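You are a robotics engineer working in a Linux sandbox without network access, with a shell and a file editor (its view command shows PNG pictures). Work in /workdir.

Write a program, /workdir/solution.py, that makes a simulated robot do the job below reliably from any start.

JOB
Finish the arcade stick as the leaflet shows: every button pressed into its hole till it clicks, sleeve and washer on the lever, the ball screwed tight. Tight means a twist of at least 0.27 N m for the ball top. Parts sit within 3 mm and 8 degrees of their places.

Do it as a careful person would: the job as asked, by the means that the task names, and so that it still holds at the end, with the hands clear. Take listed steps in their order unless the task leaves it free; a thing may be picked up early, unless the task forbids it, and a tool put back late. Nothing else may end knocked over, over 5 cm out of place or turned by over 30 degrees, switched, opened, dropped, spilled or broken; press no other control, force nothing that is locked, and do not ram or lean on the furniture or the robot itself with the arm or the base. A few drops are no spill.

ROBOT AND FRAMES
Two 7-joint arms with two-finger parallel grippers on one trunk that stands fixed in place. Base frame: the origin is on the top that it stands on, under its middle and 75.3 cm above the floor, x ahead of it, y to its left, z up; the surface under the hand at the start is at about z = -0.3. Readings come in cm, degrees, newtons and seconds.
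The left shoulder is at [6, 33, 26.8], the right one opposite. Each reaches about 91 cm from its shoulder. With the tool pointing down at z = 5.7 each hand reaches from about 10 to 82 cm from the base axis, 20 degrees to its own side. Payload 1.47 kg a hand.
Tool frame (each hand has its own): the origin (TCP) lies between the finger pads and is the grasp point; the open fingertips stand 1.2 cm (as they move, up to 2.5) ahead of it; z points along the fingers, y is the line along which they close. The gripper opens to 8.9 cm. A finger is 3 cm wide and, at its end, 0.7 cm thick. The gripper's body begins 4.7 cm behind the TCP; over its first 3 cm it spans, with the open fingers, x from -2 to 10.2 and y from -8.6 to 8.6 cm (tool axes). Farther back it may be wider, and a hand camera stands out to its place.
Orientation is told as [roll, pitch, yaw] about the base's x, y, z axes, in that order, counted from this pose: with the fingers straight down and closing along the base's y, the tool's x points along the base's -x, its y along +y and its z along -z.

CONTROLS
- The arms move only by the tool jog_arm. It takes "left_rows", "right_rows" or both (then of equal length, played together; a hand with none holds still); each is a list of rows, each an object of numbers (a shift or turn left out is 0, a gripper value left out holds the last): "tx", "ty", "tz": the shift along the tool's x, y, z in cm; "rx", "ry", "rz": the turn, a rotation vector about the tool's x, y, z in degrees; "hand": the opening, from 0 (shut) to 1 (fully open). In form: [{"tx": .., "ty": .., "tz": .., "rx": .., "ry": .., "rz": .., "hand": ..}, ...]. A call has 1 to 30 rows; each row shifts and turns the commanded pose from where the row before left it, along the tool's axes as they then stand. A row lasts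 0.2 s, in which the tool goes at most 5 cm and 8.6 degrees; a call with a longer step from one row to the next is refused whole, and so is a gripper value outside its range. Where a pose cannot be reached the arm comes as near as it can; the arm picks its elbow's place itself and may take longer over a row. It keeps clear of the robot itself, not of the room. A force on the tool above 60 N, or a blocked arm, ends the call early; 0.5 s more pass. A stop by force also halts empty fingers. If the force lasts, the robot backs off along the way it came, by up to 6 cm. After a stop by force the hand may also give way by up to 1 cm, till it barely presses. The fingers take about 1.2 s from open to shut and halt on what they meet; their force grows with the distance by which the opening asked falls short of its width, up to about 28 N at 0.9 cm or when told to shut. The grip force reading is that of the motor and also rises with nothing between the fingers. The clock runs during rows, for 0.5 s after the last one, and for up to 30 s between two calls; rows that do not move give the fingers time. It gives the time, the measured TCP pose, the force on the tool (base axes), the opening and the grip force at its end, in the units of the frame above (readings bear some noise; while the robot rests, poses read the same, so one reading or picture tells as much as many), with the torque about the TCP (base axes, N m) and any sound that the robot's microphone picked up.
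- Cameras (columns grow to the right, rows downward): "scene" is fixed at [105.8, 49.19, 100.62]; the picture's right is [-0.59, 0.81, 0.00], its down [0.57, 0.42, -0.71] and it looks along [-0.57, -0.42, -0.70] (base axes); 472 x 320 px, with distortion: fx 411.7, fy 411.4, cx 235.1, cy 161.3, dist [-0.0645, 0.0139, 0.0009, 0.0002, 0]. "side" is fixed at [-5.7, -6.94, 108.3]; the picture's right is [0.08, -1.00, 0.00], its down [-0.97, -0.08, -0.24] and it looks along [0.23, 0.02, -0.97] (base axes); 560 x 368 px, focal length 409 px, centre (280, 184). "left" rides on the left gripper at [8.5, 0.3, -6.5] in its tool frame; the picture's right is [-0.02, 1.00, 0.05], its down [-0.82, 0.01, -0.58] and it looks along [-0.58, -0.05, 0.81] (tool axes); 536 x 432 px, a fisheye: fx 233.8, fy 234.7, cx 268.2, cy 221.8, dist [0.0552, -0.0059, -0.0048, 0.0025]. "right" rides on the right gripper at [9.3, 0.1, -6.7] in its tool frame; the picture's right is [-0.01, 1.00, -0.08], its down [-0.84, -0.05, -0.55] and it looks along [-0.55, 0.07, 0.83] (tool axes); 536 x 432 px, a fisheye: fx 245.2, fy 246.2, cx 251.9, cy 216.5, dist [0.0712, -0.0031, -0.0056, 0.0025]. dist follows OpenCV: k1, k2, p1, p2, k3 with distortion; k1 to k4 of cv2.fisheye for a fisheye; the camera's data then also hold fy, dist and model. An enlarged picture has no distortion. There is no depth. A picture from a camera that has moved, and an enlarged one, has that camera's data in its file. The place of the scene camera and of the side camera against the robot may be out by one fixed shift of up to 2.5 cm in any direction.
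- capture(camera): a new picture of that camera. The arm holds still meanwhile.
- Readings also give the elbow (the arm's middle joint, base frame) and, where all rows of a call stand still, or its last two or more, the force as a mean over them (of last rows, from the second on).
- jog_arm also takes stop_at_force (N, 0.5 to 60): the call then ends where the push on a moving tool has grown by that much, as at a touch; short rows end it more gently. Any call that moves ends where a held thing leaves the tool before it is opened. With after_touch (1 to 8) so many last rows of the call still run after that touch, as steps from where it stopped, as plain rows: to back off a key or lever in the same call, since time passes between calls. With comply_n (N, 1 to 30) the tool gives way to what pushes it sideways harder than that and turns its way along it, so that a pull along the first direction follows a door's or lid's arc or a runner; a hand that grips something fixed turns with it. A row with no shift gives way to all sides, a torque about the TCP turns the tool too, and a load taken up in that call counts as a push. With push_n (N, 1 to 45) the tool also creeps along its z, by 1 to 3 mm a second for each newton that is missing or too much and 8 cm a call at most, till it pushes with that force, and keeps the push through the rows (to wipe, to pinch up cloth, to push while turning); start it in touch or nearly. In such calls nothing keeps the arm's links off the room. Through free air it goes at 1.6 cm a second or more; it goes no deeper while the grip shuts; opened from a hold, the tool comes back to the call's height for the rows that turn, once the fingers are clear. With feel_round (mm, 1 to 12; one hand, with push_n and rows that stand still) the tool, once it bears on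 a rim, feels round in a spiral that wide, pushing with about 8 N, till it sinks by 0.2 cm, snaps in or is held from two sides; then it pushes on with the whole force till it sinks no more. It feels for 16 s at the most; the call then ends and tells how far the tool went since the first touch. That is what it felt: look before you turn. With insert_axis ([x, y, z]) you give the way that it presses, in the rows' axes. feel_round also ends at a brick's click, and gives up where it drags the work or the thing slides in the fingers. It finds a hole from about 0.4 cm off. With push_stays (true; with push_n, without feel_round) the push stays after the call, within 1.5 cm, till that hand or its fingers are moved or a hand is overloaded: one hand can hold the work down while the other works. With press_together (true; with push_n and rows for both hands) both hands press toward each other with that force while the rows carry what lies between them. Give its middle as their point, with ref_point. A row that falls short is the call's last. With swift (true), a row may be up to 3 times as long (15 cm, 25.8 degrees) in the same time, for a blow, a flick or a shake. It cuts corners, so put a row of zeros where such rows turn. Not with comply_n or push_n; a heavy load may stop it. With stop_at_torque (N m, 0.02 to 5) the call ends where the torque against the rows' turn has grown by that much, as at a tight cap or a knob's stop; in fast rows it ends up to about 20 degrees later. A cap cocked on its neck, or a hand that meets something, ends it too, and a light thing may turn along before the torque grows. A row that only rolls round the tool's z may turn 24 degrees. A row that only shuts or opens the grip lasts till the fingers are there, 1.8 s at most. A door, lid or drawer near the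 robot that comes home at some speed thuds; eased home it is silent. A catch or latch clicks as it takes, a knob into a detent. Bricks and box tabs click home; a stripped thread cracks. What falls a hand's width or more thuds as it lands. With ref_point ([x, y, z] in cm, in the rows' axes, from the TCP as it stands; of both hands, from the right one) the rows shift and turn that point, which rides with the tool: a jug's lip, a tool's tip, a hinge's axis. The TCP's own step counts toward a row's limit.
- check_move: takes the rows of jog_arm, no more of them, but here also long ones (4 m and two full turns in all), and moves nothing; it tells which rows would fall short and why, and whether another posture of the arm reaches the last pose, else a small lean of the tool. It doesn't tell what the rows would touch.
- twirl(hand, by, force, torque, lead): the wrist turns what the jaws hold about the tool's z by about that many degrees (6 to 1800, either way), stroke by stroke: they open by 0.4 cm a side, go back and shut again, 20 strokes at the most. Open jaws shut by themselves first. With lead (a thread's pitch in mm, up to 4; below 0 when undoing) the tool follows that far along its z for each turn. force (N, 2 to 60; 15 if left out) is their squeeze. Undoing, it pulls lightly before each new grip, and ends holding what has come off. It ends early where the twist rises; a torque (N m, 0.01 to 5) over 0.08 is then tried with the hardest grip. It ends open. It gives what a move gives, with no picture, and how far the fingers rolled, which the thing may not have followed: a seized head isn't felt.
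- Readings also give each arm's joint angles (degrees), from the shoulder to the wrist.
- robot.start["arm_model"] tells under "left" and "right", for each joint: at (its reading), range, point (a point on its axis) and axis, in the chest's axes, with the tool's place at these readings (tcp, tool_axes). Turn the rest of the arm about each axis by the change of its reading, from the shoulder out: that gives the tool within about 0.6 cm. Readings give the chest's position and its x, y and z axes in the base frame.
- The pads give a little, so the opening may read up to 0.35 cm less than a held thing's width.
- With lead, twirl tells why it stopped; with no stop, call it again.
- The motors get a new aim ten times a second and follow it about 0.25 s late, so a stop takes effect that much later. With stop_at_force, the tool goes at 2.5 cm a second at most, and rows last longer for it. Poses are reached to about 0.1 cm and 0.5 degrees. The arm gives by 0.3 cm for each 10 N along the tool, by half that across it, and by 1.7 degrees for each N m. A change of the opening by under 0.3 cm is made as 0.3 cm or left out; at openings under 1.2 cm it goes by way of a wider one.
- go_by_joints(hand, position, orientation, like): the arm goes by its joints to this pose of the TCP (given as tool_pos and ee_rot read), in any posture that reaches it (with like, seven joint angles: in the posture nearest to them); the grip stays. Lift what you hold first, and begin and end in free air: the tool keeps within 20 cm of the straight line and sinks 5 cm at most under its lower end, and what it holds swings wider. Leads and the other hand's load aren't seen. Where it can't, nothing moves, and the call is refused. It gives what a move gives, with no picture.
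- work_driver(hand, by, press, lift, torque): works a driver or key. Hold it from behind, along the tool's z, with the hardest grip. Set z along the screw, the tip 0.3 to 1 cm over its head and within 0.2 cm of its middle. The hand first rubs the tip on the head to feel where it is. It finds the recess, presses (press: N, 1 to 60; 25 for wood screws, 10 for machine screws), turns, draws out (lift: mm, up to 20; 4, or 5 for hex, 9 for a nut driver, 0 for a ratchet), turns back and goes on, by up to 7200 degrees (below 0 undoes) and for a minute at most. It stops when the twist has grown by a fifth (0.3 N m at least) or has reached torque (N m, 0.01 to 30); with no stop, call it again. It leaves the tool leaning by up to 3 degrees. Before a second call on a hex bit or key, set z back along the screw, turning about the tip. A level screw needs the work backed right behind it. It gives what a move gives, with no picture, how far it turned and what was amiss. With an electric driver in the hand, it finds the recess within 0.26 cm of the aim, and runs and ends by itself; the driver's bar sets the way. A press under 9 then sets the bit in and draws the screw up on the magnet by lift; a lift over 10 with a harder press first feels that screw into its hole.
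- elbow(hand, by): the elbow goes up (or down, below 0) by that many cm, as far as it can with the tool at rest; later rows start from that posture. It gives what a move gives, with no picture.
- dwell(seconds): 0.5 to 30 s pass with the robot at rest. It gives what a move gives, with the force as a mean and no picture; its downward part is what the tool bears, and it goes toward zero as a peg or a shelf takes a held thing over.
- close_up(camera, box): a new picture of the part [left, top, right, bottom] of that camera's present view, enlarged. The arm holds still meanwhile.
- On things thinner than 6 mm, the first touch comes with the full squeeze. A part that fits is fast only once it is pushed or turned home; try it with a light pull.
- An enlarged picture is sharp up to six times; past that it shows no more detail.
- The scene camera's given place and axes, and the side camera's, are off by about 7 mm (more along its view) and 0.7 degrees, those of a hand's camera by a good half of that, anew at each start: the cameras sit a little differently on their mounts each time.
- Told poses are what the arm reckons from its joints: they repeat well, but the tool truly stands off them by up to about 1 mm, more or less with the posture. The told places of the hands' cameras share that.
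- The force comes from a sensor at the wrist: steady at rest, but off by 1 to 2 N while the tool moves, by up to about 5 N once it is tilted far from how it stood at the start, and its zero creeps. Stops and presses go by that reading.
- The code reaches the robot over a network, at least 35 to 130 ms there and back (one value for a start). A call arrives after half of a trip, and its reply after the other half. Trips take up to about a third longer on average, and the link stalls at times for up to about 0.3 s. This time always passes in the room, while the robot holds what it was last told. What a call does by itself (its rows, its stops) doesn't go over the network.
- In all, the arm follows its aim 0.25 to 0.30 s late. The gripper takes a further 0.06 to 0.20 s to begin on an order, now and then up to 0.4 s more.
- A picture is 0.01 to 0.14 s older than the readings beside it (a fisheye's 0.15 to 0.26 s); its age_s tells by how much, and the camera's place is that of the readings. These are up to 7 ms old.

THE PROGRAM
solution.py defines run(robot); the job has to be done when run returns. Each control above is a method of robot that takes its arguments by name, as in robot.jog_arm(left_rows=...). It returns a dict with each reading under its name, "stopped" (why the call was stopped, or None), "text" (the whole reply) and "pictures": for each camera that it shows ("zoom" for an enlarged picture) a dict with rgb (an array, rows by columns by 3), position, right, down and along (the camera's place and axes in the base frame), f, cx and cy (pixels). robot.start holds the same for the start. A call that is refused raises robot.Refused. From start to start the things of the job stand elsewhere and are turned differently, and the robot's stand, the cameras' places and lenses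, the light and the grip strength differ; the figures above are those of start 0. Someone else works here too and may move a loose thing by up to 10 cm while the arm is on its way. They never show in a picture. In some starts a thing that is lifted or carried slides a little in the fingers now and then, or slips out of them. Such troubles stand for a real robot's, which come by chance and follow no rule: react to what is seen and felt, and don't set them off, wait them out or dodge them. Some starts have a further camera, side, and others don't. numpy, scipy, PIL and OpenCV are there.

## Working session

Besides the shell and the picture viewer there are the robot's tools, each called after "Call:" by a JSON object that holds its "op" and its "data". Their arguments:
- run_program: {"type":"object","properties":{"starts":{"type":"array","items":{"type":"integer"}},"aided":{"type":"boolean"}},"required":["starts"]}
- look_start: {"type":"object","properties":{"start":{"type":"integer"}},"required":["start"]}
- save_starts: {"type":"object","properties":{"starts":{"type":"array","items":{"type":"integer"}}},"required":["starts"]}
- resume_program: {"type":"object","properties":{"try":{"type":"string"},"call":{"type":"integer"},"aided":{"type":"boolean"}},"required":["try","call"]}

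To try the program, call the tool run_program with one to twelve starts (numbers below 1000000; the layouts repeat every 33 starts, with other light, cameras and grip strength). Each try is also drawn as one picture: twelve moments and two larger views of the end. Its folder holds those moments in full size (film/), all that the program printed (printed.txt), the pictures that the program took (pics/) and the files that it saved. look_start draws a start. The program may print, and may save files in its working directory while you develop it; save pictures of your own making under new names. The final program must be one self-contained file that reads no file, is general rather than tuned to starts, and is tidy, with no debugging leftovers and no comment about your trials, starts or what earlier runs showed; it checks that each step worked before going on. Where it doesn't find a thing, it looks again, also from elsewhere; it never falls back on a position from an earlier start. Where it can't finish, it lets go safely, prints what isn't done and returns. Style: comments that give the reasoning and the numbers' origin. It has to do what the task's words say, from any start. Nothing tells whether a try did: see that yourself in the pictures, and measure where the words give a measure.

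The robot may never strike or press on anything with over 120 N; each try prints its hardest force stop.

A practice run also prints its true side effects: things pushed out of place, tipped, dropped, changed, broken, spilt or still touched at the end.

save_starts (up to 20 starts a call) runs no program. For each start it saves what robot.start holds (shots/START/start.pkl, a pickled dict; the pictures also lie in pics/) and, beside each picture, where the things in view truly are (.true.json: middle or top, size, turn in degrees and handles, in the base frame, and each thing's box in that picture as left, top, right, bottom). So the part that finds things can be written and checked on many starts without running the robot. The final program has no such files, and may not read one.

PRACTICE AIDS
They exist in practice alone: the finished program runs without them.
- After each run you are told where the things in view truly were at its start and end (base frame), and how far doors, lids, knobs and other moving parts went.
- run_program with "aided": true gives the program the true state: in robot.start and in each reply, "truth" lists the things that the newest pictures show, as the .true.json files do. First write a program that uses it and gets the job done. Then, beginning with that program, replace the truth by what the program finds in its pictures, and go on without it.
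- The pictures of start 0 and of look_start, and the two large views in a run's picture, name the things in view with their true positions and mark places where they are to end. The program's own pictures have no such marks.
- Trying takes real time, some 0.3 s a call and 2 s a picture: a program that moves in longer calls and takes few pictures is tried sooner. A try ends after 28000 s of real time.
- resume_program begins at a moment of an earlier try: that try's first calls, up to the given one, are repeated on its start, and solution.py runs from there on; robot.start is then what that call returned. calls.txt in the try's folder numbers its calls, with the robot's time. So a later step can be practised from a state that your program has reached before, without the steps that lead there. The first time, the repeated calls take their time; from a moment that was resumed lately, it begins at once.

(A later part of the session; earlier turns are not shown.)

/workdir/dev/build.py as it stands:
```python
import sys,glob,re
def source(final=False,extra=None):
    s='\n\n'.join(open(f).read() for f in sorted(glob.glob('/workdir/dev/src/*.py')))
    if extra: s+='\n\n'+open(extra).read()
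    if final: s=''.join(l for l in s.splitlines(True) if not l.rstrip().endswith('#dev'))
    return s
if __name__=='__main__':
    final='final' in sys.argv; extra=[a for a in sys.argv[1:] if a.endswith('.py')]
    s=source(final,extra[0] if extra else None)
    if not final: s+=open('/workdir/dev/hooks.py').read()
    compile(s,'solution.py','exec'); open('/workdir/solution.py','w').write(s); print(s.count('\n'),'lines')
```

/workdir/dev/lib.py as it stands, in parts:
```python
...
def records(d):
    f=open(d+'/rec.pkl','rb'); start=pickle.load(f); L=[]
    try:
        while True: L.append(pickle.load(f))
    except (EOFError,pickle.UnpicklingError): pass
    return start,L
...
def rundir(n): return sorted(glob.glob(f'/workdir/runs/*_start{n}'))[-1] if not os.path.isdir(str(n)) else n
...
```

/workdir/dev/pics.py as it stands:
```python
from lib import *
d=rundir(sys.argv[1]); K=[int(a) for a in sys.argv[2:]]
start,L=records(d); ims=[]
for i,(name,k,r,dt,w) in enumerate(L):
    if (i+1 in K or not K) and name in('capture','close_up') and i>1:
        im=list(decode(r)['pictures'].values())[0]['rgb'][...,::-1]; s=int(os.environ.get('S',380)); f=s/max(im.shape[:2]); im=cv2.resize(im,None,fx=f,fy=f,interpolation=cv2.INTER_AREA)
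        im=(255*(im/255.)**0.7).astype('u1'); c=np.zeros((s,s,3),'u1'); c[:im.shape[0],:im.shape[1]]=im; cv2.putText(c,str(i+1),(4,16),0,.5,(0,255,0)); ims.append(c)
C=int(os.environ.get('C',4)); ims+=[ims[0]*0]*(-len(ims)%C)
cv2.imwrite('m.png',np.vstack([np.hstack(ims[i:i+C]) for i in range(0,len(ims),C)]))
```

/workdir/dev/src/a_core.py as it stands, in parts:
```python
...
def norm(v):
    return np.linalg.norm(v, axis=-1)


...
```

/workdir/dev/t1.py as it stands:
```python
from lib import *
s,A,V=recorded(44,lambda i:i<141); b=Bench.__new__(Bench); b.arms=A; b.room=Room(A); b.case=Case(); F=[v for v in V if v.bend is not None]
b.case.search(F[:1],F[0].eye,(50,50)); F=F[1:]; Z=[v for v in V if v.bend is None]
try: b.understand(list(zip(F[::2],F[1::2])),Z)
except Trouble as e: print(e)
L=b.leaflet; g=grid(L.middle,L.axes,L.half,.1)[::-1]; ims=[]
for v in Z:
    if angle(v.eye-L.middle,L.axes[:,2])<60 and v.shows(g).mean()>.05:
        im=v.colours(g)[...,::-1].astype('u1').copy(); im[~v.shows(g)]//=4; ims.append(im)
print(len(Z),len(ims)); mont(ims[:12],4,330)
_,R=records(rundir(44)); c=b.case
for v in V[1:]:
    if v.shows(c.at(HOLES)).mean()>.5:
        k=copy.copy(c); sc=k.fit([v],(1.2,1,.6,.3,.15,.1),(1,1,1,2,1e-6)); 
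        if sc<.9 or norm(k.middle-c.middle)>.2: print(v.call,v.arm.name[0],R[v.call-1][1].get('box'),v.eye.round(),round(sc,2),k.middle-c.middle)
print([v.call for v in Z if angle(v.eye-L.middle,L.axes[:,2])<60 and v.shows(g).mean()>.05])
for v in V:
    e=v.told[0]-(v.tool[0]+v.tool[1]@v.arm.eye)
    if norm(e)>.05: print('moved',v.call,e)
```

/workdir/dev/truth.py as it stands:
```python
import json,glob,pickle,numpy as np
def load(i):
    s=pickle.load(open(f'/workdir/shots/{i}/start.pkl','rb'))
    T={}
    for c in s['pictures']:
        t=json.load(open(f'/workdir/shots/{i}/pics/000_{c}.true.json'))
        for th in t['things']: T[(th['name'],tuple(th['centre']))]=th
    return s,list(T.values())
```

```bash
cd /workdir/dev; cat src/j_plan.py; S=400 C=3 python3 pics.py 123 139 140 141 142 143 144 145 146 147 634 635 636 637 638 639 640 641
```

```text
# ------------------------------------------------------------------------------------ grips
# A hold is a part's pose in the tool's frame.  The fingers close square to the part's axis, or
# along it.  Holds differ in the lean about the closing line and in where on the pads the part lies.

HOVER = 5.0  # the hand comes down and leaves by this much, which clears the lever's top
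# How far behind the fingertips a part's waist may lie, best first.  A deep hold is the safer, but
# the fingertips have to stay over the table, and over the buttons next to a hole.
DEPTHS = {'button': (0.8, 0.45), 'sleeve': (0.4, 0.0), 'washer': (0.55, 0.3), 'ball': (0.9, 0.55)}

Aim = collections.namedtuple('Aim', 'cost arm hold target position axes way joints opening')
Aim.__doc__ = """A pose of the tool that has a hold at a target.  joints are those HOVER back along way."""


def nearest(aims):
    """The cheapest aim, counting the way there, or None."""
    def cost(aim):
        way = 0 if is_over(aim) else 0.5 + np.abs(aim.joints - aim.arm.joints).max() / 90
        return aim.cost + way + norm(aim.position - aim.arm.position) / 20

    return min(aims, key=cost, default=None)


def is_over(aim, shift=2.5, twist=25):
    """Whether the hand hovers so near to an aim that it can glide straight down to it."""
    return (norm(aim.position + HOVER * aim.way - aim.arm.position) < shift
            and norm(turn_vector(aim.arm.axes.T @ aim.axes)) < twist
            and abs(aim.joints[0] - aim.arm.joints[0]) < 15)


def lean_cost(degrees):
    return degrees / 12 + (degrees / 27) ** 2


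@functools.cache
def holds(shape):
    """All holds of a shape, each with a cost for lying off the best place on the pads."""
    found = []
    for lean in np.arange(-180, 180, 7.5):
        axis = turn([0, lean, 0]) @ -UP
        for (rank, depth), aside in itertools.product(enumerate(DEPTHS[shape.kind]), (0, 0.7, -0.7)):
            waist = np.array([aside, 0, fingertip(2 * shape.radius) - depth])
            if depth > 0 or abs(axis[2]) > 0.6:  # level with the tips, half of it must reach inside
                found.append((rank + 2 * abs(aside), Part(shape, waist - shape.waist * axis, axis)))
    if shape.kind in ('button', 'sleeve'):  # by its ends, if it has rolled into a gap or to a wall
        for end, aside, depth in itertools.product((90, -90), (0, 1.1, -1.1), (0.6, 0.2, -0.2, -0.35, -0.5)):
            middle = np.array([aside, 0, fingertip(shape.height) - depth])
            found.append((12 + abs(aside) - 10 * depth, Part(shape, middle, heading(end))))
    return found


class Planner:
    """Chooses the arm, the hold and the tool's poses that take a part where it has to go."""

    def __init__(self, bench):
        self.bench, self.room = bench, bench.room

    def aims(self, arm, hold, target, moving=None):
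        """The free poses of the tool, round the target's axis, that have the hold there."""
        spins = heading(np.arange(0, 360, 10.0)) @ axes_from(target.axis, UP + 1e-6 * heading(0)).T
        axes = axes_from(target.axis, spins) @ axes_along(hold.axis).T
        axes = axes[(angle(axes[..., 2], -UP) < 95) & (np.abs(axes[:, 2, 1]) < 0.71)]
        if not len(axes):
            return []
        swivel, axes = np.repeat(arm.swivels, len(axes)), np.vstack([axes] * len(arm.swivels))
        position, way = target.middle - axes @ hold.middle, unit(across(UP, axes[..., 1]))
        joints, slack = arm.inverse(position + np.array([0, 1.5, HOVER])[:, None, None] * way, axes, swivel)
        slack = np.where(np.ptp(joints, axis=0).max(axis=1) < 40, slack.min(axis=0), -1)
        cost, found = lean_cost(angle(axes[..., 2], -UP)) + np.maximum(25 - slack, 0) / 8 + swivel / 28, []
        # The fingers stand 0.6 cm off each side, or half of that where there is no more room.
        left = np.flatnonzero(slack > 6)
        for extra, opening in enumerate(hold.width + np.array([1.2, 0.6]) if hold.shape else [0]):
            if not len(left):
                break
            of_hand, of_arm = self.room.gaps(arm, joints[:, left].reshape(-1, 7), arm.hand_balls(opening),
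                                             (moving, *self.room.arms))
            fingers, body = (gaps.reshape(3, len(left), -1).min(axis=(0, 2))
                             for gaps in (of_hand[:, :FINGERS], np.c_[of_hand[:, FINGERS:], of_arm]))
            tight = extra + 5 * np.maximum(0.5 - fingers, 0) + 2 * np.maximum(2 - body, 0)
            free = (fingers > 0.12) & (body > 0.4)
            found += [Aim(cost[i] + more, arm, hold, target, position[i], axes[i], way[i], joints[2, i], opening)
                      for i, more in zip(left[free], tight[free])]
            left = left[(fingers < 0.35) & (fingers > -0.2) & (body > 0.1)]
        return found

    def picks(self, arm, hold, part, moving):
        ends = [part, Part(part.shape, part.middle, -part.axis)][:1 + part.shape.two_way]
        return [aim for end in ends for aim in self.aims(arm, hold, end, moving)]

    def places(self, arm, hold, goal, moving=None):
        """The aims that bring a hold to a goal, which is a seat or a pose to rest in."""
        if isinstance(goal, Part):
            return self.aims(arm, hold, goal, moving)
        for rank, height in enumerate(goal.releases if goal.takes(hold) else ()):
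            aims = self.aims(arm, hold, goal.pose(height), moving)
            if aims:  # with the camera over the case, it sees most of the panel
                inward = self.bench.case.middle - goal.pose(0).foot
                return [aim._replace(cost=aim.cost + 1.5 * rank + angle(aim.axes[:, 0], inward) / 70)
                        for aim in aims]
        return []

    def presses(self, arm, point, leans):
        """The aims that have the shut fingertips 0.5 cm over a point.

        They lean about the tool's x, which keeps the tips' edge level.
        """
        tips = [Part(None, fingertip(0) * UP, turn([lean, 0, 0]) @ -UP) for lean in leans]
        return [aim for tip in tips for aim in self.aims(arm, tip, Part(None, point + 0.5 * UP))]

    def rests(self, shape, tilt, moving=None):
        """Poses in which a part can be put down, at the freest spots of the mat."""
        mat, case = self.bench.mat, self.bench.case
        spots = grid(np.append(mat.middle[:2], case.foot), mat.axes, mat.half - 4, 1).reshape(-1, 3)
        free = self.room.distance(spots + 2 * UP, (moving, mat), floor=False)
        reach = np.array([norm(across(spots - arm.shoulder, UP)) for arm in self.room.arms])
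        # Each arm works best from 30 to 60 cm out; spots are sought for each, and for both.
        strain = np.maximum(np.abs(reach - 45) - 15, 0) / 3
        merits = np.minimum(free, 8) + np.minimum(mat.inset(spots), 8) / 2 - [strain.max(axis=0), *strain]
        merits[:, free < shape.radius + 1.5] = -np.inf
        found = []
        for merit in [*merits] * 2:
            if np.isfinite(merit.max()):
                spot = spots[merit.argmax()]
                merits[:, norm(spots - spot) < 7] = -np.inf
                found += [Part(shape, spot + shape.depth(axis) * UP, axis)
                          for axis in directions([tilt], 45)]
        return found

    def transfer(self, part, goal, moving, picks):
        """The pick of the cheapest way to take a part to a goal in one hold, or None."""
        tilts = np.array([part.tilt, getattr(goal, 'tilt', 0)])
        best, least = None, np.inf
        bounds = [(cost + lean_cost(np.abs(180 - hold.tilt - tilts)).sum(), cost, hold)
                  for cost, hold in holds(part.shape) if np.abs(180 - hold.tilt - tilts).max() < 95]
        for bound, cost, hold in sorted(bounds, key=lambda item: item[0]):
            if bound > least - 1.5:  # what little is left to gain isn't worth the search
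                break
            for arm in self.room.arms:
                ends = picks(arm, hold) and self.places(arm, hold, goal, moving)
                for pick in ends and picks(arm, hold):
                    total = cost + pick.cost + np.abs(pick.joints - arm.joints).max() / 180
                    total += min(end.cost + np.abs(end.joints - pick.joints).max() / 120 for end in ends)
                    if total < least:
                        best, least = pick, total
        return best

    def plan(self, part, seat, moving, stops=2):
        """The first pick on a part's way to its seat, and where that takes it; or None.

        A part that lies badly, or out of reach of the arms that reach the seat, is put down on the
        way: upright if that can be done, else first on its side.
        """
        picks = functools.cache(lambda arm, hold: self.picks(arm, hold, part, moving))
        pick = self.transfer(part, seat, moving, picks)
        if pick:
            return pick, seat
        if part.shape.kind == 'washer':  # flat on the mat, it is too thin to be pinched up again
            return None
        for more, tilt in enumerate((0, LYING[part.shape.kind])[:stops]):
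            for rest in self.rests(part.shape, tilt, moving):
                pick = self.transfer(part, rest, moving, picks)
                if pick and self.plan(rest, seat, moving, more):
                    return pick, rest
        return None
```

View /workdir/dev/m.png

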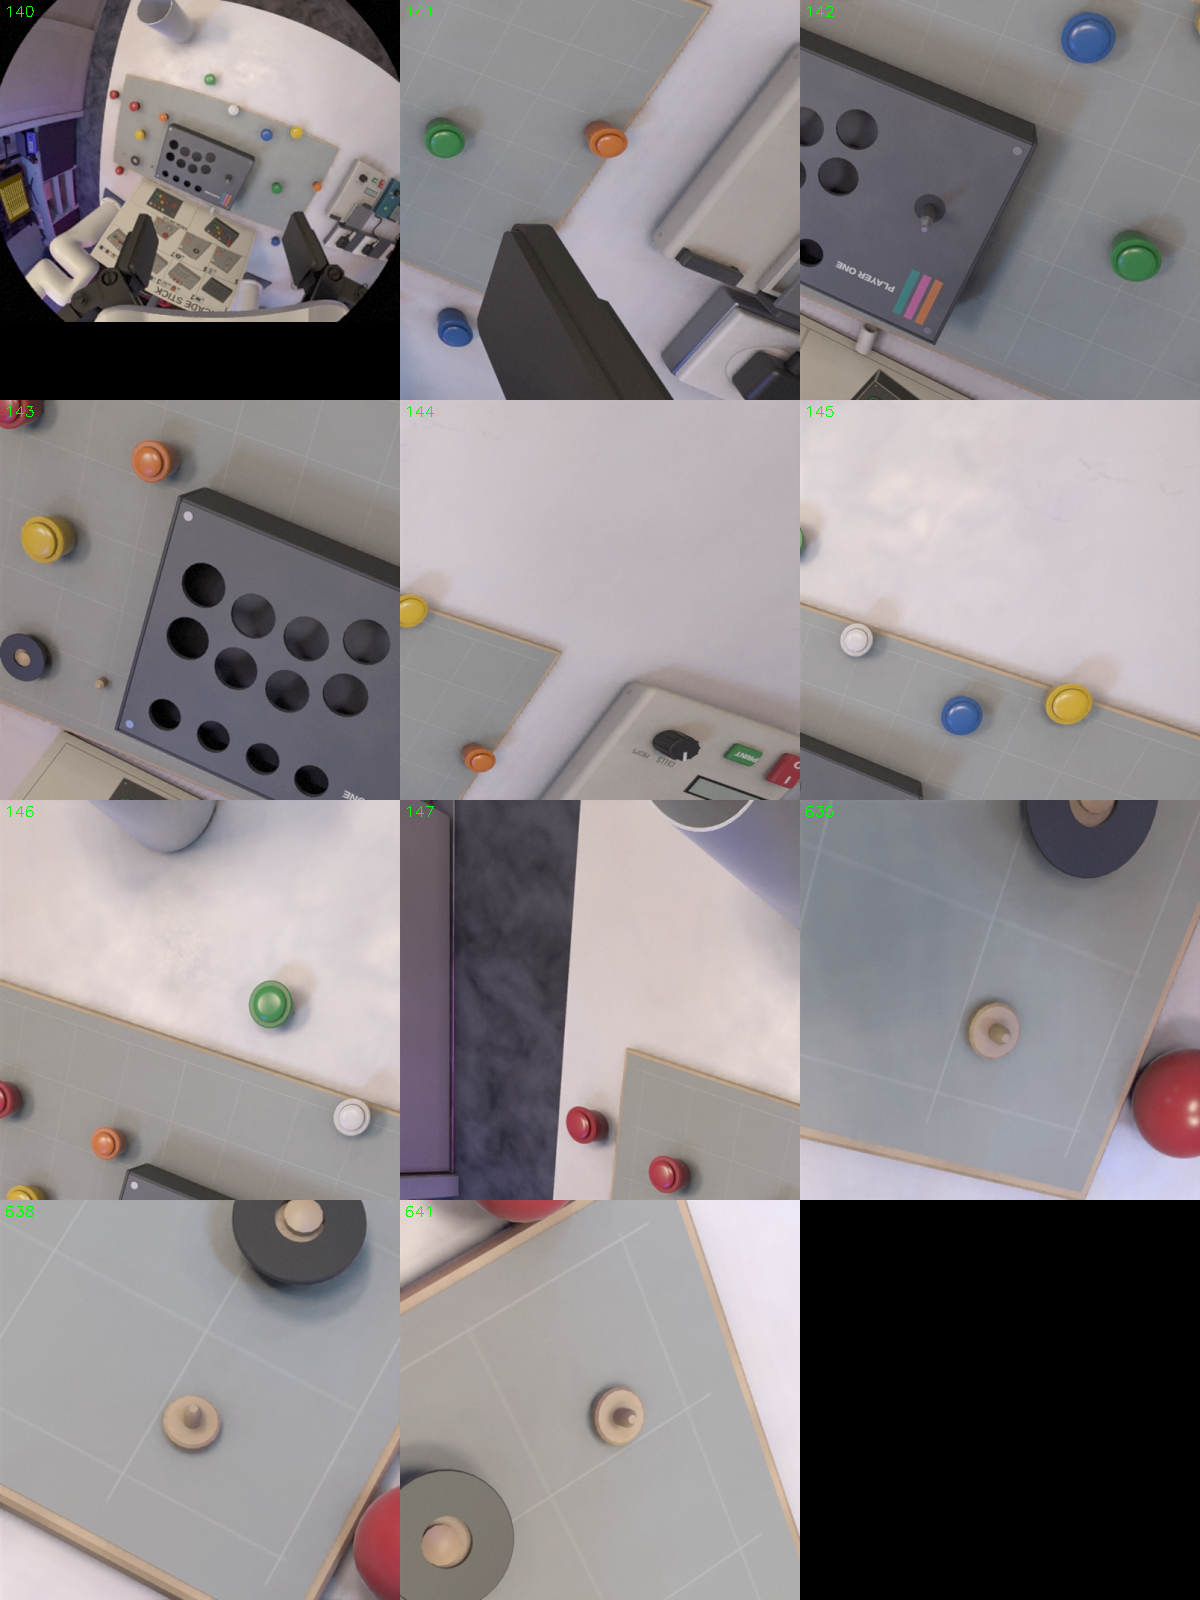

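```bash
cd /workdir/dev; export OMP_NUM_THREADS=1; S=400 C=3 python3 pics.py 123 $(seq 148 157) $(seq 642 650); cat > /tmp/a.py <<'E'
from lib import *
start,L=records(rundir(123)); last=None
for i,(n,k,r,dt,w) in enumerate(L):
    if isinstance(r,str): continue
    for t in r.get('truth') or []:
        if 'sleeve' in t['name'] and (last is None or norm(np.array(t['centre'])-last)>0.1):
            last=np.array(t['centre']); print(i+1,{k:v for k,v in t.items() if k!='box'})
E
PYTHONPATH=. python3 /tmp/a.py; ls /workdir/shots | tr '\n' ' '; grep -n 'sleeve' $(ls -d /workdir/runs/*_start123|tail -1)/log.txt | head -20
```

```text
0 1 10 11 12 13 14 15 16 17 18 19 2 20 21 22 23 24 25 26 27 28 29 3 30 31 32 4 5 6 7 8 9 26:[147]    not 1 sleeve [33.45, 0.16, 0.1] 96.38 0.59
27:[147]    not 1 sleeve [11.42, 22.46, -0.76] 86.97 0.46
28:[147]    not 1 sleeve [29.54, 37.82, -0.25] 89.09 0.43
29:[147]    not 1 sleeve [33.34, 1.29, 0.6] 97.09 0.39
30:[147]    not 1 sleeve [66.92, -10.76, 0.42] 88.32 0.38
31:[147]    not 2 sleeve [29.53, 37.82, -0.25] 89.27 0.44
32:[147]    not 2 sleeve [33.76, 34.8, 0.88] 37.72 0.38
33:[147] CLOSER sleeve [33.45, 0.16, 0.1] 0.59
34:[158]    not 1 sleeve [33.5, 0.19, -0.14] 87.71 0.5
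35:[158]    not 1 sleeve [33.35, -0.8, -0.31] 82.18 0.45
36:[158] found 2 sleeve [33.57, 0.11, -0.08] 77.0 0.58 0.58 [154.0, 145.0, 150.0]
165:[497] NO PLAN sleeve [33.57, 0.11, 0.09] 77.0
170:[630]    not 1 sleeve [33.31, 1.06, 0.79] 92.38 0.43
171:[630]    not 1 sleeve [29.2, 38.17, -0.22] 87.89 0.4
172:[630]    not 1 sleeve [50.08, -38.53, -0.22] 99.99 0.4
173:[630]    not 2 sleeve [33.55, 34.88, 1.18] 30.16 0.47
174:[630]    not 2 sleeve [33.31, 1.07, 0.75] 88.09 0.42
175:[630]    not 2 sleeve [28.87, 37.1, 0.14] 88.47 0.41
176:[630] CLOSER sleeve [33.55, 34.88, 1.18] 0.47
177:[641] CLOSER sleeve [33.31, 1.06, 0.79] 0.43Traceback (most recent call last):
  File "/tmp/a.py", line 1, in <module>
    from lib import *
  File "/workdir/dev/lib.py", line 3, in <module>
    from truth import load; from mont import mont
                            ^^^^^^^^^^^^^^^^^^^^^
  File "/workdir/dev/mont.py", line 1, in <module>
    import cv2,numpy as np,sys
ModuleNotFoundError: No module named 'cv2'
```

View /workdir/dev/m.png

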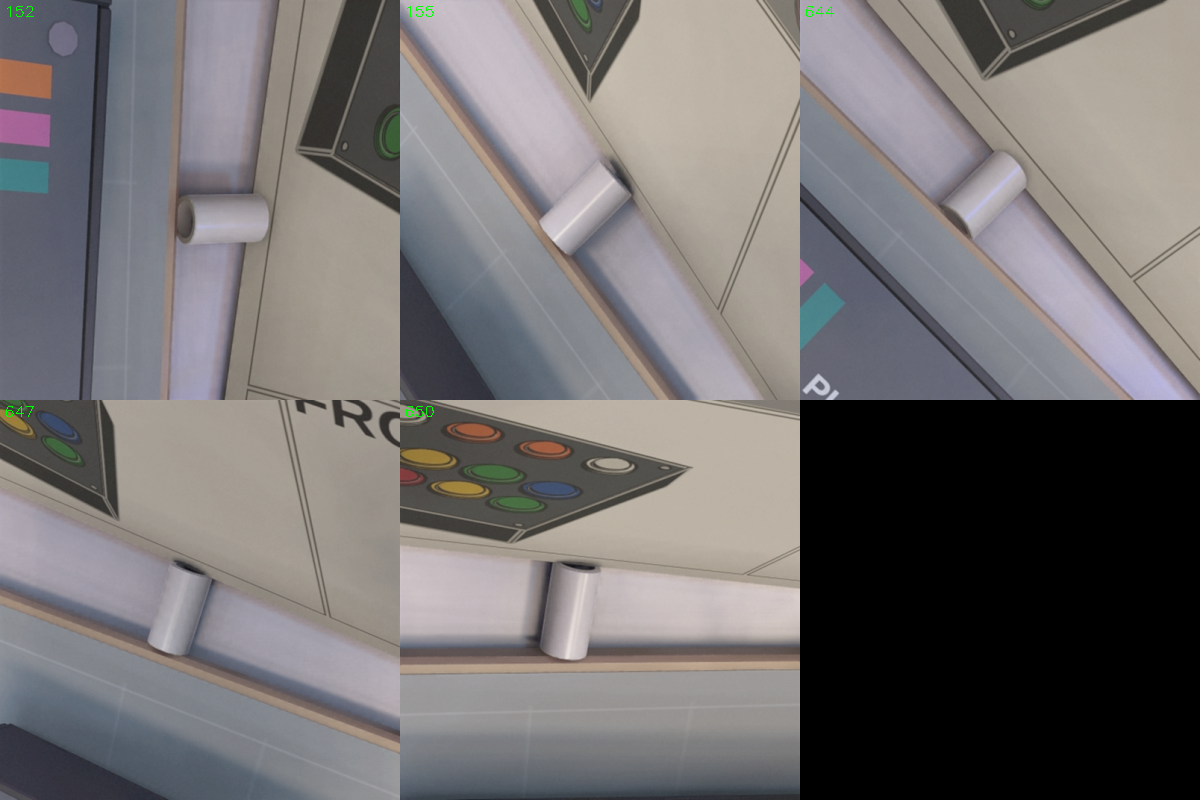

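```bash
cd /workdir/dev; cat src/b_arm.py; cp /tmp/a.py t1.py; python3 t1.py
```

```text
# ------------------------------------------------------------------------------------ the arms

FULL_OPENING = 8.9
ROW_SHIFT, ROW_TURN = 4.5, 8.0  # a little under the 5 cm and 8.6 degrees that a row may take
REST = [{'tz': 0.0}] * 2        # the arm lags by 0.3 s; two idle rows let it settle fully

# The right arm as balls (link, x, y, z, radius), from the shoulder with all joints at zero,
# measured on pictures of the robot.  The left arm is its mirror image.
ARM_BALLS = np.array([
    (0, 0, 0, -26, 6.6), (0, 0, 0, -21, 5.8), (0, 0, 0, -16, 5.6), (1, 0, 0, -11, 5.4),
    (1, 0, 0, -6, 5.4), (1, 0, 1, -1, 5.4), (1, 0, 5, 0, 5), (2, 0, 8, 0, 5), (2, 0, 7, 5.5, 5.8),
    (2, 0, 5.5, 9, 5.8), (2, 0, 3, 13, 5.7), (2, 0, 0, 18, 5), (3, 1, 0, 23, 5), (3, 5, 0, 29, 5),
    (4, 5, -8, 29, 5), (4, 2, -7, 35, 5), (4, -1.5, -3, 41, 4.6), (4, -2.5, 0, 46, 4.4),
    (5, -2.5, -3, 51, 4.4), (5, -2.5, -7, 57, 4), (5, -2.5, -7, 63.5, 4.6), (6, -2.5, 0, 63.5, 4.8),
    (6, -6, 0, 63.5, 4), (6, -10.1, 0, 64, 4.6), (6, -10.1, 0, 69, 4.2)])
HOUSING, ROOT = 7, slice(8, 11)  # the balls of the shoulder's housing and of the upper arm's root


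def fingertip(opening):
    """How far the fingertips stand ahead of the TCP: they swing back as they open."""
    return np.interp(opening, [3.1, 4.9, 6.7, FULL_OPENING], [2.45, 2.28, 1.94, 1.2])


def finger_balls(opening):
    """The pads (3.2 wide, 4 long, 0.6 thick) and the ribs behind them, as balls in tool axes."""
    y, tip = opening / 2, fingertip(opening)
    one = [(x, y + 0.3, tip - back, 0.33)
           for x in (-1.25, -0.42, 0.42, 1.25) for back in (0.33, 1.2, 2.3, 3.6)]
    one += [(0, y + 0.65, tip - back, 0.8) for back in (1.5, 2.6, 3.8)]
    return np.vstack([one, np.array(one) * (1, -1, 1, 1)])


FINGERS = len(finger_balls(0))


class Trouble(Exception):
    """A step did not work out; the message says what was seen or felt."""


class Arm:
    """One arm: its readings, its shape and kinematics, and its plain moves."""

    def __init__(self, robot, name, readings):
        self.robot, self.name, self.readings = robot, name, readings
        self.side = 1 if name == 'left' else -1
        self.lens_fix = np.zeros(6)  # the camera's true shift and turn against its told place
        self.hold = None  # the part in the fingers, posed in the tool's frame
        self.rest = None  # where that part is to be put down if it can't be fitted, if planned

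        model = robot.start['arm_model'][name]
        chest_axes, chest = np.array(readings['chest axes']), np.array(readings['chest position'])
        self.limits = np.array(model['range'])
        self.points = np.array(model['point']) @ chest_axes + chest
        self.shafts = unit(np.array(model['axis']) @ chest_axes)
        # Turn the told model back to all joints at zero, where the arm points straight up.
        turns, shifts = self.links(-np.array(model['at']))
        self.points = rotate(turns[:7], self.points) + shifts[:7]
        self.shafts = rotate(turns[:7], self.shafts)
        self.zero_tcp = turns[7] @ (model['tcp'] @ chest_axes + chest) + shifts[7]
        self.zero_axes = turns[7] @ (model['tool_axes'] @ chest_axes).T
        self.shoulder = self.points[0]
        # Joint 1 swings the shoulder's housing about, and the leaflet may stand within its sweep.
        # So it keeps to this range, which is widened once the leaflet has been seen.
        self.sweep = self.joints[[0, 0]]
        self.swivels = [0]  # the elbow's places that are worth trying; see inverse

        self.optics = robot.capture(camera=name)['pictures'][name]
        self.eye = (self.optics['position'] - self.position) @ self.axes
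        self.eye_axes = np.array([self.optics[k] for k in ('right', 'down', 'along')]) @ self.axes
        # The free view runs from the picture's top to the fingertips; gaze is its middle.
        top = turn(53 * self.optics['cy'] / self.optics['fy'] * self.eye_axes[0]) @ self.eye_axes[2]
        self.gaze = unit(top + unit(fingertip(FULL_OPENING) * UP + (1.6, 0, 0) - self.eye))

    @property
    def position(self):
        return np.array(self.readings[self.name + '_tool_pos'])

    @property
    def axes(self):
        told = Rotation.from_euler('xyz', self.readings[self.name + '_ee_rot'], degrees=True)
        return told.as_matrix() @ FINGERS_DOWN

    @property
    def joints(self):
        return np.array(self.readings[self.name + '_joint angles'])

    @property
    def opening(self):
        return self.readings[self.name + '_grip_width']

    @property
    def force(self):
        return np.array(self.readings[self.name + '_wrist_force'])

    @property
    def load(self):
        """The part in the fingers, posed in the base frame."""
        return self.hold.out_of(self.position, self.axes)

    @property
    def parked(self):
        """The posture that is folded up high and to its own side, out of the other arm's way."""
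        first = np.clip(-65, *self.sweep)
        return np.array([first, -20, -65 - first, 55, 0, 130, 0])

    def links(self, joints):
        """The turn and shift of links 0 to 7 for one posture or for an array of them."""
        turns = [np.broadcast_to(np.eye(3), joints.shape[:-1] + (3, 3))]
        shifts = [np.zeros(joints.shape[:-1] + (3,))]
        for i, (point, shaft) in enumerate(zip(self.points, self.shafts)):
            own = turn(joints[..., i, None] * shaft)
            shifts.append(shifts[-1] + rotate(turns[-1], point - own @ point))
            turns.append(turns[-1] @ own)
        return np.stack(turns, axis=-3), np.stack(shifts, axis=-2)

    def forward(self, joints):
        turns, shifts = self.links(joints)
        last = turns[..., 7, :, :]
        return last @ self.zero_tcp + shifts[..., 7, :], last @ self.zero_axes

    def inverse(self, position, axes, swivel=0):
        """Elbow-up postures for tool poses, and how far they are from any limit.

        Joint 1 points at the wrist, or swivel degrees inwards of it, as far as its sweep allows;
        joint 3 makes up the rest.  The slack is in degrees, and below zero where a pose is out of
        reach.  The last joint's axis passes beside the wrist, on the side that the forearm points
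        to, so the wrist's place and the forearm's direction are found from each other in turn.
        """
        def swung(radians, start, towards):
            return np.cos(radians)[..., None] * start + np.sin(radians)[..., None] * towards

        position, z = np.broadcast_arrays(position, axes[..., 2])
        upper, fore, hand = np.diff([*self.points[[0, 3, 5]], self.zero_tcp], axis=0)
        a, b, signs = norm(upper), norm(fore), np.sign(self.shafts.sum(axis=1))
        aside = unit(across(position - self.shoulder, z))
        for _ in range(25):
            wrist = position - self.shoulder - hand[2] * z + hand[0] * aside
            span = np.clip(norm(wrist), abs(a - b) + 0.1, a + b - 0.1)
            at_shoulder = np.arccos((a * a + span * span - b * b) / (2 * a * span))
            at_wrist = np.arccos((b * b + span * span - a * a) / (2 * b * span))
            off_axis = at_shoulder + np.arctan2(upper[0], upper[2])  # of the wrist, from joint 3
            bend = off_axis + at_wrist - np.arctan2(fore[0], fore[2])
            first = signs[0] * angle_about(UP, heading(0), wrist) + swivel
            first = signs[0] * np.clip(first, *self.sweep)
            out, left = heading(first), heading(first + 90)
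            third = np.arcsin(np.clip(dot(wrist, left) / (span * np.sin(off_axis)), -1, 1))
            lift = (np.arctan2(dot(wrist, out), wrist[..., 2])
                    - np.arctan2(np.sin(off_axis) * np.cos(third), np.cos(off_axis)))
            along, ahead = swung(lift, UP, out), swung(third, swung(lift, out, -UP), left)
            forearm = swung(bend, along, ahead)
            aside = unit(aside + unit(across(forearm, z)))
        hinge = unit(np.cross(forearm, z))
        joints = signs * np.stack([
            first, *np.degrees([lift, third, bend]),
            angle_about(forearm, np.cross(along, ahead), hinge), angle(forearm, z),
            angle_about(z, hinge, axes @ self.zero_axes[1])], axis=-1)
        slack = np.minimum(joints - self.limits[:, 0], self.limits[:, 1] - joints).min(axis=-1)
        # A stretched elbow or wrist is singular, so these count as limits too.
        slack = np.min([slack, np.degrees(at_shoulder + at_wrist) - 12, angle(forearm, z) - 12,
                        80 - np.abs(joints[..., 2])], axis=0)
        reached = norm(self.forward(joints)[0] - position) < 0.3
        return joints, np.where(reached, slack, -1.0)

    def hand_balls(self, opening):
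        """The fingers, their knuckles, the body and the camera, as balls in tool axes."""
        out = np.interp(opening, [0, 3.6, FULL_OPENING], [3.9, 5.6, 7.4])
        back = np.interp(opening, [0, 3.6, FULL_OPENING], [-4.3, -4.9, -6.8])
        root = np.array([0, opening / 2 + 1.0, fingertip(opening) - 4.9, 1.3])
        knuckle, hinge = np.array([0, out, back, 1.4]), np.array([0, 3.6, -9, 1.5])
        one = np.vstack([np.linspace(root, knuckle, 4), np.linspace(knuckle, hinge, 3)[1:],
                         (root + (0, 1.3, -6, 1.5)) / 2,
                         (0.4, 2.8, -7.2, 2.8), (0, 2, -11, 3.7), (0, 1.5, -14, 3.9)])
        camera = np.append(self.eye - 1.3 * self.eye_axes[2], 2.1)
        middle = [(0.4, 0, -7, 2.7), (0, 0, -17, 5.2), (-4.2, 0, -9.5, 2), (-4.2, 0, -11, 2),
                  (4.5, 0, -11.3, 1.4), (6.6, 0, -10, 1.4), camera]
        return np.vstack([finger_balls(opening), one, one * (1, -1, 1, 1), middle])

    def arm_balls(self, joints):
        """The middles of ARM_BALLS in these postures."""
        turns, shifts = self.links(joints)
        link = ARM_BALLS[:, 0].astype(int)
        at_zero = self.shoulder + ARM_BALLS[:, 1:4] * (1, -self.side, 1)
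        return rotate(turns[..., link, :, :], at_zero) + shifts[..., link, :]

    def balls(self, parked=False):
        """The whole arm and hand, as they stand now or when parked."""
        hand, joints = self.hand_balls(self.opening), self.parked if parked else self.joints
        position, axes = self.forward(joints) if parked else (self.position, self.axes)
        return np.vstack([np.c_[self.arm_balls(joints), ARM_BALLS[:, 4]],
                          np.c_[position + hand[:, :3] @ axes.T, hand[:, 3]]])

    def call(self, control, **arguments):
        """Works a control; gives the reason why it stopped, if it did."""
        reply = getattr(self.robot, control)(**arguments)
        self.readings.update(reply)
        self.readings['clicks'] += bool(re.search('heard:.*(snap|click)', reply['text']))
        return reply['stopped']

    def jog(self, rows, **options):
        """Plays rows, 30 to a call; True if they were stopped.  Unasked for, that is trouble."""
        for first in range(0, len(rows), 30):
            stop = self.call('jog_arm', **{self.name + '_rows': rows[first:first + 30]}, **options)
            if stop and not options:
                raise Trouble(f'the {self.name} arm stopped: {stop}')
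            if stop:
                return True
        return False

    def rows(self, shift, pace, twist=np.zeros(3)):
        """Rows for a straight shift, with an even turn about the tool's axes."""
        count = int(max(norm(shift) / ROW_SHIFT, norm(twist) / ROW_TURN) / pace) + 1
        steps = [np.append(shift @ self.axes @ turn(twist * row / count), twist) / count
                 for row in range(count)]
        return [dict(zip(('tx', 'ty', 'tz', 'rx', 'ry', 'rz'), step.tolist())) for step in steps]

    def glide(self, position, axes=None, pace=1.0, within=0.3):
        """Moves straight through free air.  Rows are relative, so what is left over is made up."""
        axes = self.axes if axes is None else axes
        for _ in range(3):
            self.jog(self.rows(position - self.position, pace, turn_vector(self.axes.T @ axes)) + REST)
            miss = norm(self.position - position)
            if miss > 3 or (miss < within and norm(turn_vector(axes.T @ self.axes)) < 1):
                break
        if miss > within:
            raise Trouble(f'the {self.name} hand fell {miss:.1f} cm short of its aim')

    def swing(self, joints, splits=3):
        """Goes by the joints to a posture."""
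        position, axes = self.forward(joints)
        told = Rotation.from_matrix(axes @ FINGERS_DOWN).as_euler('xyz', degrees=True)
        try:
            stop = self.call('go_by_joints', hand=self.name, position=position.tolist(),
                             orientation=told.tolist(), like=joints.tolist())
            if stop:
                raise Trouble(f'the {self.name} arm stopped: {stop}')
        except self.robot.Refused:  # the way bends too far from a straight line; a half bends less
            for posture in ((self.joints + joints) / 2, joints):
                if splits:
                    self.swing(posture, splits - 1)
                else:
                    self.glide(*self.forward(posture))

    def feel(self, shift, force, row=0.3):
        """Shifts slowly till the push has grown by force; True if it touched something."""
        return self.jog(self.rows(shift, row / ROW_SHIFT), stop_at_force=force)

    def push(self, forces, clicks):
        """Presses straight down ever harder, till more than so many clicks were heard; True if so.

        The arm yields in its joints, by about 0.05 cm a newton upwards and 0.012 outwards.  That
        would shove the work along, so the aim goes inwards as much, and gives way to what is left.
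        """
        idle, total = self.force, np.zeros(3)
        inward = unit(across(self.shoulder - self.position, UP))
        for force in forces:
            load = self.force - idle
            shift = (force - load[2]) * (0.012 * inward - 0.05 * UP) + 0.015 * across(load, UP)
            self.jog(self.rows(shift, 0.06))
            total += shift
            _log('push', force, (self.force - idle) @ axes_from(UP, inward), total @ axes_from(UP, inward), self.position, round(norm(across(self.shoulder - self.position, UP))))  #dev
            if self.readings['clicks'] > clicks:
                break
        self.jog(self.rows(-total, 0.15))
        return self.readings['clicks'] > clicks

    def set_opening(self, opening):
        if abs(opening - self.opening) > 0.3:  # smaller changes aren't made as asked
            self.jog([{'hand': float(np.clip(opening / FULL_OPENING, 0, 1))}])
1 {'name': 'shaft sleeve', 'centre': [33.4, 0.1, 0.3], 'size': [1.2, 1.2, 2.2], 'yaw': -79.0, 'tilt': 93, 'foot_top_z': [-0.5, 1.0]}
197 {'name': 'shaft sleeve', 'centre': [33.4, 0.2, 0.2], 'size': [1.2, 1.2, 2.2], 'yaw': -83.0, 'tilt': 96, 'foot_top_z': [-0.6, 1.0]}
231 {'name': 'shaft sleeve', 'centre': [33.4, 0.1, 0.1], 'size': [1.2, 1.2, 2.2], 'yaw': -83.0, 'tilt': 97, 'foot_top_z': [-0.7, 1.0]}
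455 {'name': 'shaft sleeve', 'centre': [33.4, 0.1, -0.1], 'size': [1.2, 1.2, 2.2], 'yaw': -85.0, 'tilt': 97, 'foot_top_z': [-0.8, 0.7]}
463 {'name': 'shaft sleeve', 'centre': [33.4, 0.3, -0.2], 'size': [1.2, 1.2, 2.2], 'yaw': -84.0, 'tilt': 90, 'foot_top_z': [-1.0, 0.5]}
```

```bash
cd /workdir/dev; cat src/f_bench.py src/h_room.py
```

```text
# ------------------------------------------------------------------------------------ the bench


def stereo(first, second):
    """Points in space from two views that differ by a shift.

    Both are redrawn so that each row is a plane through the two eyes and each column an angle
    within it.  A point then lies in the same row of both, the farther apart the nearer it is.
    """
    step, span = 1 / 220, 112  # about a fisheye's pixel, in radians; enough for things 16 cm away
    shift = second.eye - first.eye
    columns, rows = np.arange(-1.15 - span * step, 1.15, step), np.arange(-1.25, 1.25, step)
    within, about = np.meshgrid(columns, rows)
    rays = np.dstack([np.cos(within) * np.sin(about), np.cos(within) * np.cos(about), np.sin(within)])
    rays = rays @ axes_from(shift, -UP).T
    images = [view.colours(view.eye + rays) for view in (first, second)]
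    matcher = cv2.StereoSGBM_create(0, span, 5, P1=200, P2=1200, disp12MaxDiff=1, uniquenessRatio=15,
                                    speckleWindowSize=30, speckleRange=2)
    apart = matcher.compute(*(image.astype(np.uint8) for image in images)) / 16 * step
    slope = gradient(images[0])
    # Only an edge that crosses the rows tells its shift.
    good = (norm(slope.real) > np.maximum(1.3 * first.grain, 0.5 * norm(slope.imag))) & (apart > 10 * step)
    ranges = norm(shift) * np.cos(within - apart)[good] / np.sin(apart[good])
    points = first.eye + ranges[:, None] * rays[good]
    return points[first.shows(points) & second.shows(points)]


def standing_points(pairs, table):
    """Points on whatever stands on the bench, on which several pairs of views agree."""
    clouds = [stereo(*pair) for pair in pairs]
    clouds = [cloud[cloud[:, 2] > table + 2] for cloud in clouds]
    points = np.vstack([np.zeros((0, 3)), *clouds])
    votes = sum(cKDTree(cloud).query(points, distance_upper_bound=0.6)[0] < 1 for cloud in clouds)
    # Stray matches crowd just over the table, while few views reach up to the tall things.
    agreed = votes >= np.where(points[:, 2] > table + 8, 2, 3)
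    return np.unique(np.round(points[agreed] * 2), axis=0) / 2


class Mat:
    """The mat under the case.  Its tan border is redder than its grey-green face."""

    def __init__(self, views, case):
        self.half = MAT_HALF * case.scale
        points, tangents = rectangle(0, self.half - 0.2, 0.3)
        turns = turn(np.arange(0, 180, 0.5)[:, None] * UP)
        plane = grid(np.append(case.middle[:2], case.foot), np.eye(3), (48, 48), 0.3)
        score, best, self.middle = match(
            views, plane, [(points @ t.T, tangents @ t.T, np.ones(len(points))) for t in turns],
            lambda colours: 400 * np.log((colours[..., 0] + 20) / (colours[..., 1] + 20)))
        self.axes = turns[best]
        _log('mat', score, self.middle, best / 2)  #dev
        if score < 0.2:  # it scores about 0.6
            raise Trouble('the mat is not in sight')

    def solids(self):
        return [Box(self.middle - UP, self.axes, np.append(self.half, 1))]

    def inset(self, points):
        """How far the points lie inside the mat's edge."""
        return np.min(self.half - np.abs((points - self.middle) @ self.axes[:, :2]), axis=-1)


class Leaflet:
    """The leaflet on its sloping stand; x runs to the reader's right, y up the page."""
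    WIDTH, LENGTH = 43, 31.2  # an A3 page and its board

    def __init__(self, cloud, table, random):
        tall = cloud[cloud[:, 2] > table + 8]  # over the case and the other low things
        if len(tall) < 300:
            raise Trouble('the leaflet is not in sight')
        a, b, c = tall[random.integers(len(tall), size=(3, 500))]
        normals = unit(np.cross(b - a, c - a))
        members = np.abs(tall @ normals.T - dot(a, normals)) < 0.5
        sloping = (np.abs(normals[:, 2]) > 0.2) & (np.abs(normals[:, 2]) < 0.9)
        page = tall[members[:, np.argmax(members.sum(axis=0) * sloping)]]
        for _ in range(3):
            middle = page.mean(axis=0)
            normal = np.linalg.svd(page - middle, full_matrices=False)[2][2]
            page = tall[np.abs((tall - middle) @ normal) < 0.7]
            page = page[cKDTree(page).query_ball_point(page, 5, return_length=True) > 60]
        self.axes = axes_from(normal * np.sign(normal[2]), UP)
        low, high = np.percentile((page - middle) @ self.axes[:, :2], [0.2, 99.8], axis=0)
        low[1] = (table - middle[2]) / self.axes[2, 1]
        # What is missing of its width, as a blank or hidden end, may be on either side.
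        low[0], high[0] = min(low[0], high[0] - self.WIDTH), max(high[0], low[0] + self.WIDTH)
        high[1] = max(high[1], low[1] + self.LENGTH)  # its top margin is blank too
        self.middle, self.half = middle + self.axes[:, :2] @ (low + high) / 2, (high - low) / 2
        _log('leaflet', len(tall), len(page), self.middle, self.half, self.axes[:, 2])  #dev

    def solids(self):
        """The board, and the narrower prop behind it."""
        return [Box(self.middle - depth * self.axes[:, 2], self.axes, np.append(self.half - less, depth))
                for less, depth in ((0, 0.7), (4, 7))]

    def read_colours(self, views):
        """Each hole's colour in the drawing "from above".

        The drawing shows the finished panel at about 0.4 of its size.
        """
        points, tangents, brighter = panel_outline([True] * len(HOLES))
        scales = np.arange(0.3, 0.5, 0.005)
        page = grid(self.middle, self.axes, self.half, 0.1)
        views = [view for view in views if angle(view.eye - self.middle, self.axes[:, 2]) < 60]
        for view in sorted(views, key=lambda view: -view.shows(page[:100:8, ::8]).sum())[:12]:
            score, best, middle = match([view], page, [(scale * points, tangents, brighter) for scale in scales])
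            _log('plan', score, scales[best], (middle - self.middle) @ self.axes)  #dev
            dots = np.array([middle + scales[best] * circle(hole, 0.45, 8)[0] @ self.axes.T for hole in HOLES])
            if score > 0.55 and view.shows(dots).all():  # it scores 0.8, the other drawings under 0.3
                return np.array([median_colour([view], [points]) for points in dots])
        raise Trouble('the leaflet could not be read')
# ------------------------------------------------------------------------------------ free space

HEADROOM = 29  # the leaflet, 27 high, is the tallest thing on the bench


class Box:
    def __init__(self, middle, axes, half):
        self.middle, self.axes, self.half = np.array(middle), axes, np.array(half)

    def distance(self, points):
        over = np.abs((points - self.middle) @ self.axes) - self.half
        return norm(np.maximum(over, 0)) + np.minimum(over.max(axis=-1), 0)


class Drum:
    def __init__(self, middle, axis, radius, height):
        self.middle, self.axis, self.half = np.array(middle), axis, np.array([radius, height / 2])

    def distance(self, points):
        offset = points - self.middle
        along = offset @ self.axis
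        out = np.sqrt(np.maximum(np.einsum('...i,...i', offset, offset) - along * along, 0))
        a, b = out - self.half[0], np.abs(along) - self.half[1]
        return np.hypot(np.maximum(a, 0), np.maximum(b, 0)) + np.minimum(np.maximum(a, b), 0)


class Room:
    """What stands in the arms' way, and ways round it."""

    def __init__(self, arms):
        self.arms = arms
        self.table = 0.0
        # The robot's own stand: a pole between the arms and a plate under each.
        self.fixtures = [Drum((-3, 0, 50), UP, 3.5, 100), Drum((2, 0, 4), UP, 7, 10)]
        self.fixtures += [Box(arm.shoulder * (1, 1, 0) - UP, np.eye(3), (8.3, 8.3, 1)) for arm in arms]
        self.things = []   # whatever has solids(): the mat, the case, the leaflet and the parts
        self.clutter = None  # points on everything else, once the bench has been seen
        self.random = np.random.default_rng(0)

    def add_clutter(self, points):
        """Takes whatever the points lie on to be solid right down to the table."""
        columns = np.vstack([points - drop * UP for drop in np.arange(0, HEADROOM, 1.5)])
        known = [] if self.clutter is None else [self.clutter.data]
        self.clutter = cKDTree(np.vstack([columns[columns[:, 2] > self.table], *known]))

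    def add(self, thing):
        """Adds a thing in place of its points, which matching spreads up to 1.5 cm round it."""
        points = self.clutter.data
        away = np.min([solid.distance(points) for solid in thing.solids()], axis=0)
        self.clutter = cKDTree(points[away > 1.7])
        self.things.append(thing)

    def distance(self, points, skip=(), floor=True):
        """How far the points are from the nearest thing; exact up to 10 cm."""
        nearest = points[..., 2] - self.table if floor else np.full(points.shape[:-1], 10.0)
        low, high = points.reshape(-1, 3).min(axis=0), points.reshape(-1, 3).max(axis=0)
        solids = [s for thing in self.things if thing not in skip for s in thing.solids()]
        for solid in self.fixtures + solids:
            if norm(solid.middle - np.clip(solid.middle, low, high)) < norm(solid.half) + 10:
                nearest = np.minimum(nearest, solid.distance(points))
        if self.clutter is not None:
            nearest = np.minimum(nearest, self.clutter.query(points, distance_upper_bound=10)[0])
        return nearest

    def gaps(self, arm, joints, hand, skip=()):
        """For each posture: the gap of each ball of the hand, and the least gap of the arm.

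        Things in skip are left out, and an arm in it counts as parked.
        """
        position, axes = arm.forward(joints)
        links = arm.arm_balls(joints)
        middles = np.concatenate([position[:, None] + rotate(axes[:, None], hand[:, :3]), links], 1)
        radii, count = np.append(hand[:, 3], ARM_BALLS[:, 4]), len(hand)
        gaps = np.full(middles.shape[:2], 10.0)
        for some in (slice(count), slice(count + ROOT.start, None)):
            gaps[:, some] = self.distance(middles[:, some], skip) - radii[some]
        gaps[:, count:][:, ROOT] *= 3  # it moves a third as far as the elbow, and needs less margin
        if self.clutter is None:
            gaps[:, :count] = np.minimum(gaps, middles[..., 2] - radii - HEADROOM)[:, :count]
        # The robot stops short of itself, so 1.5 cm more is kept from its own parts.
        link = np.append(np.full(count, 7), ARM_BALLS[:, 0])
        others = [(link >= 3, ball[:3], ball[3]) for other in self.arms if other is not arm
                  for ball in other.balls(other in skip) if ball[3] > 1.35]
        own = [(link >= max(ball[0] + 3, 5), links[:, i, None], ball[4])
               for i, ball in enumerate(ARM_BALLS) if ball[0] <= 4]
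        for some, middle, radius in others + own:
            apart = norm(middles[:, some] - middle) - radii[some] - radius - 1.5
            gaps[:, some] = np.minimum(gaps[:, some], apart)
        # The robot picks the elbow's place itself, so the arm's links are given 1 cm of doubt.
        return gaps[:, :count], gaps[:, count:].min(axis=1) - 1

    def gap(self, arm, joints):
        """The least gap of the arm, the hand and its load in each posture of a way."""
        hand = arm.hand_balls(arm.opening)
        if arm.hold:
            shape = arm.hold.shape
            hand = np.vstack([hand, [*arm.hold.middle, np.hypot(shape.radii, shape.heights).max()]])
        of_hand, of_arm = self.gaps(arm, joints, hand)
        # Someone may have moved a part, so the table counts as 2.5 cm higher everywhere.
        position, axes = arm.forward(joints)
        over = position[:, 2:] + axes[:, 2] @ hand[:, :3].T - hand[:, 3] - self.table - 2.5
        return np.minimum(np.minimum(of_hand, over).min(axis=1), of_arm)

    def free_shoulders(self, leaflet, doubt):
        """Lets each joint 1 turn as far as it can without the housing meeting the leaflet."""
        firsts = np.arange(-120, 121, 2.0)
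        for arm in self.arms:
            balls = arm.arm_balls(firsts[:, None] * np.eye(7)[0])[:, HOUSING]
            gaps = leaflet.solids()[0].distance(balls) - ARM_BALLS[HOUSING, 4] - doubt
            # Where it can't get past, it stays 1 cm away, on the side where it is.
            barred = firsts[(gaps < 1) & (gaps.min() < 0)]
            arm.sweep = firsts[[0, -1]]
            if len(barred) and arm.joints[0] > barred.min():
                arm.sweep[0] = barred.max()
            elif len(barred):
                arm.sweep[1] = barred.min()
            # On a far reach the upper arm sinks onto a near leaflet, unless the housing turns back.
            arm.swivels = [0, 28] if gaps.min() < 5 else [0]
            _log('sweep', arm.name, arm.joints[0], arm.sweep, gaps.min(), firsts[gaps.argmin()])  #dev

    def waypoints(self, arm, start, goal):
        """Postures to go by: over both ends and between them, and some scattered round those."""
        position, axes = arm.forward(np.linspace(start, goal, 5))
        rises = np.array([3, 7, 13, 21, 31])[:, None, None] * UP
        position = (position + rises).reshape(-1, 3)
        axes = np.tile(axes, (len(rises), 1, 1))
        level = axes_from(-UP, axes[..., 1])
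        scatter = self.random.normal(0, (8, 8, 2), (2,) + position.shape)
        joints, slack = arm.inverse(np.vstack([position, *(position + scatter)]),
                                    np.vstack([axes, axes, level]))
        joints = joints[slack > 8]
        return joints[self.gap(arm, joints) > 1] if len(joints) else joints

    def route(self, arm, goal):
        """The postures to pass, each straight in the joints from the last, or None."""
        start = arm.joints
        ends = np.array([start, goal])
        end_places, end_gaps = arm.forward(ends)[0], self.gap(arm, ends)

        def free(a, b):
            joints = np.linspace(a, b, int(np.max(np.abs(b - a) / (2, 2, 3, 2, 4, 4, 7))) + 2)
            # 2 cm is kept from everything, except that the ends may lie in tighter spots.
            away = norm(arm.forward(joints)[0][:, None] - end_places)
            wanted = np.minimum((end_gaps - 0.2 + 0.15 * away).min(axis=1), 2)
            return np.all(self.gap(arm, joints) >= wanted)

        if free(start, goal):
            return [goal]
        nodes = np.vstack([ends, self.waypoints(arm, start, goal)])
        cost = np.abs((nodes[:, None] - nodes) * (1, 1, 1, 1, 1, 1, 0.5)).max(axis=2) + 15
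        if arm.hold:  # what is carried low has no far way to fall
            height = arm.forward(nodes)[0][:, 2] - self.table
            cost *= np.maximum(height[:, None] + height, 1)
        cost[0, 1] = cost[1, 0] = 0
        checked = set()
        while True:  # take the cheapest path, strike out its first blocked leg, and try again
            towards = dijkstra(cost, indices=1, return_predecessors=True)[1]
            if towards[0] < 0:
                return None
            path = [0]
            while path[-1] != 1:
                a, b = path[-1], towards[path[-1]]
                if (a, b) not in checked and not free(nodes[a], nodes[b]):
                    cost[a, b] = cost[b, a] = 0
                    break
                checked.add((a, b))
                path.append(b)
            else:
                return list(nodes[path[1:]])

    def travel(self, arm, goal):
        """Takes the arm to a posture, by its joints unless that is near."""
        route = self.route(arm, goal) or self.route(arm, goal)  # its waypoints are drawn anew
        if route is None:
            raise Trouble(f'no free way for the {arm.name} arm')
        for posture in route:
            if posture is not route[-1] or np.abs(posture - arm.joints).max() > 12:
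                arm.swing(posture)
        arm.glide(*arm.forward(goal))

    def make_way(self, arm=None):
        """Parks the arms, all but the given one."""
        for other in self.arms:
            if other is not arm and norm(other.position - other.forward(other.parked)[0]) > 2:
                self.travel(other, other.parked)
```

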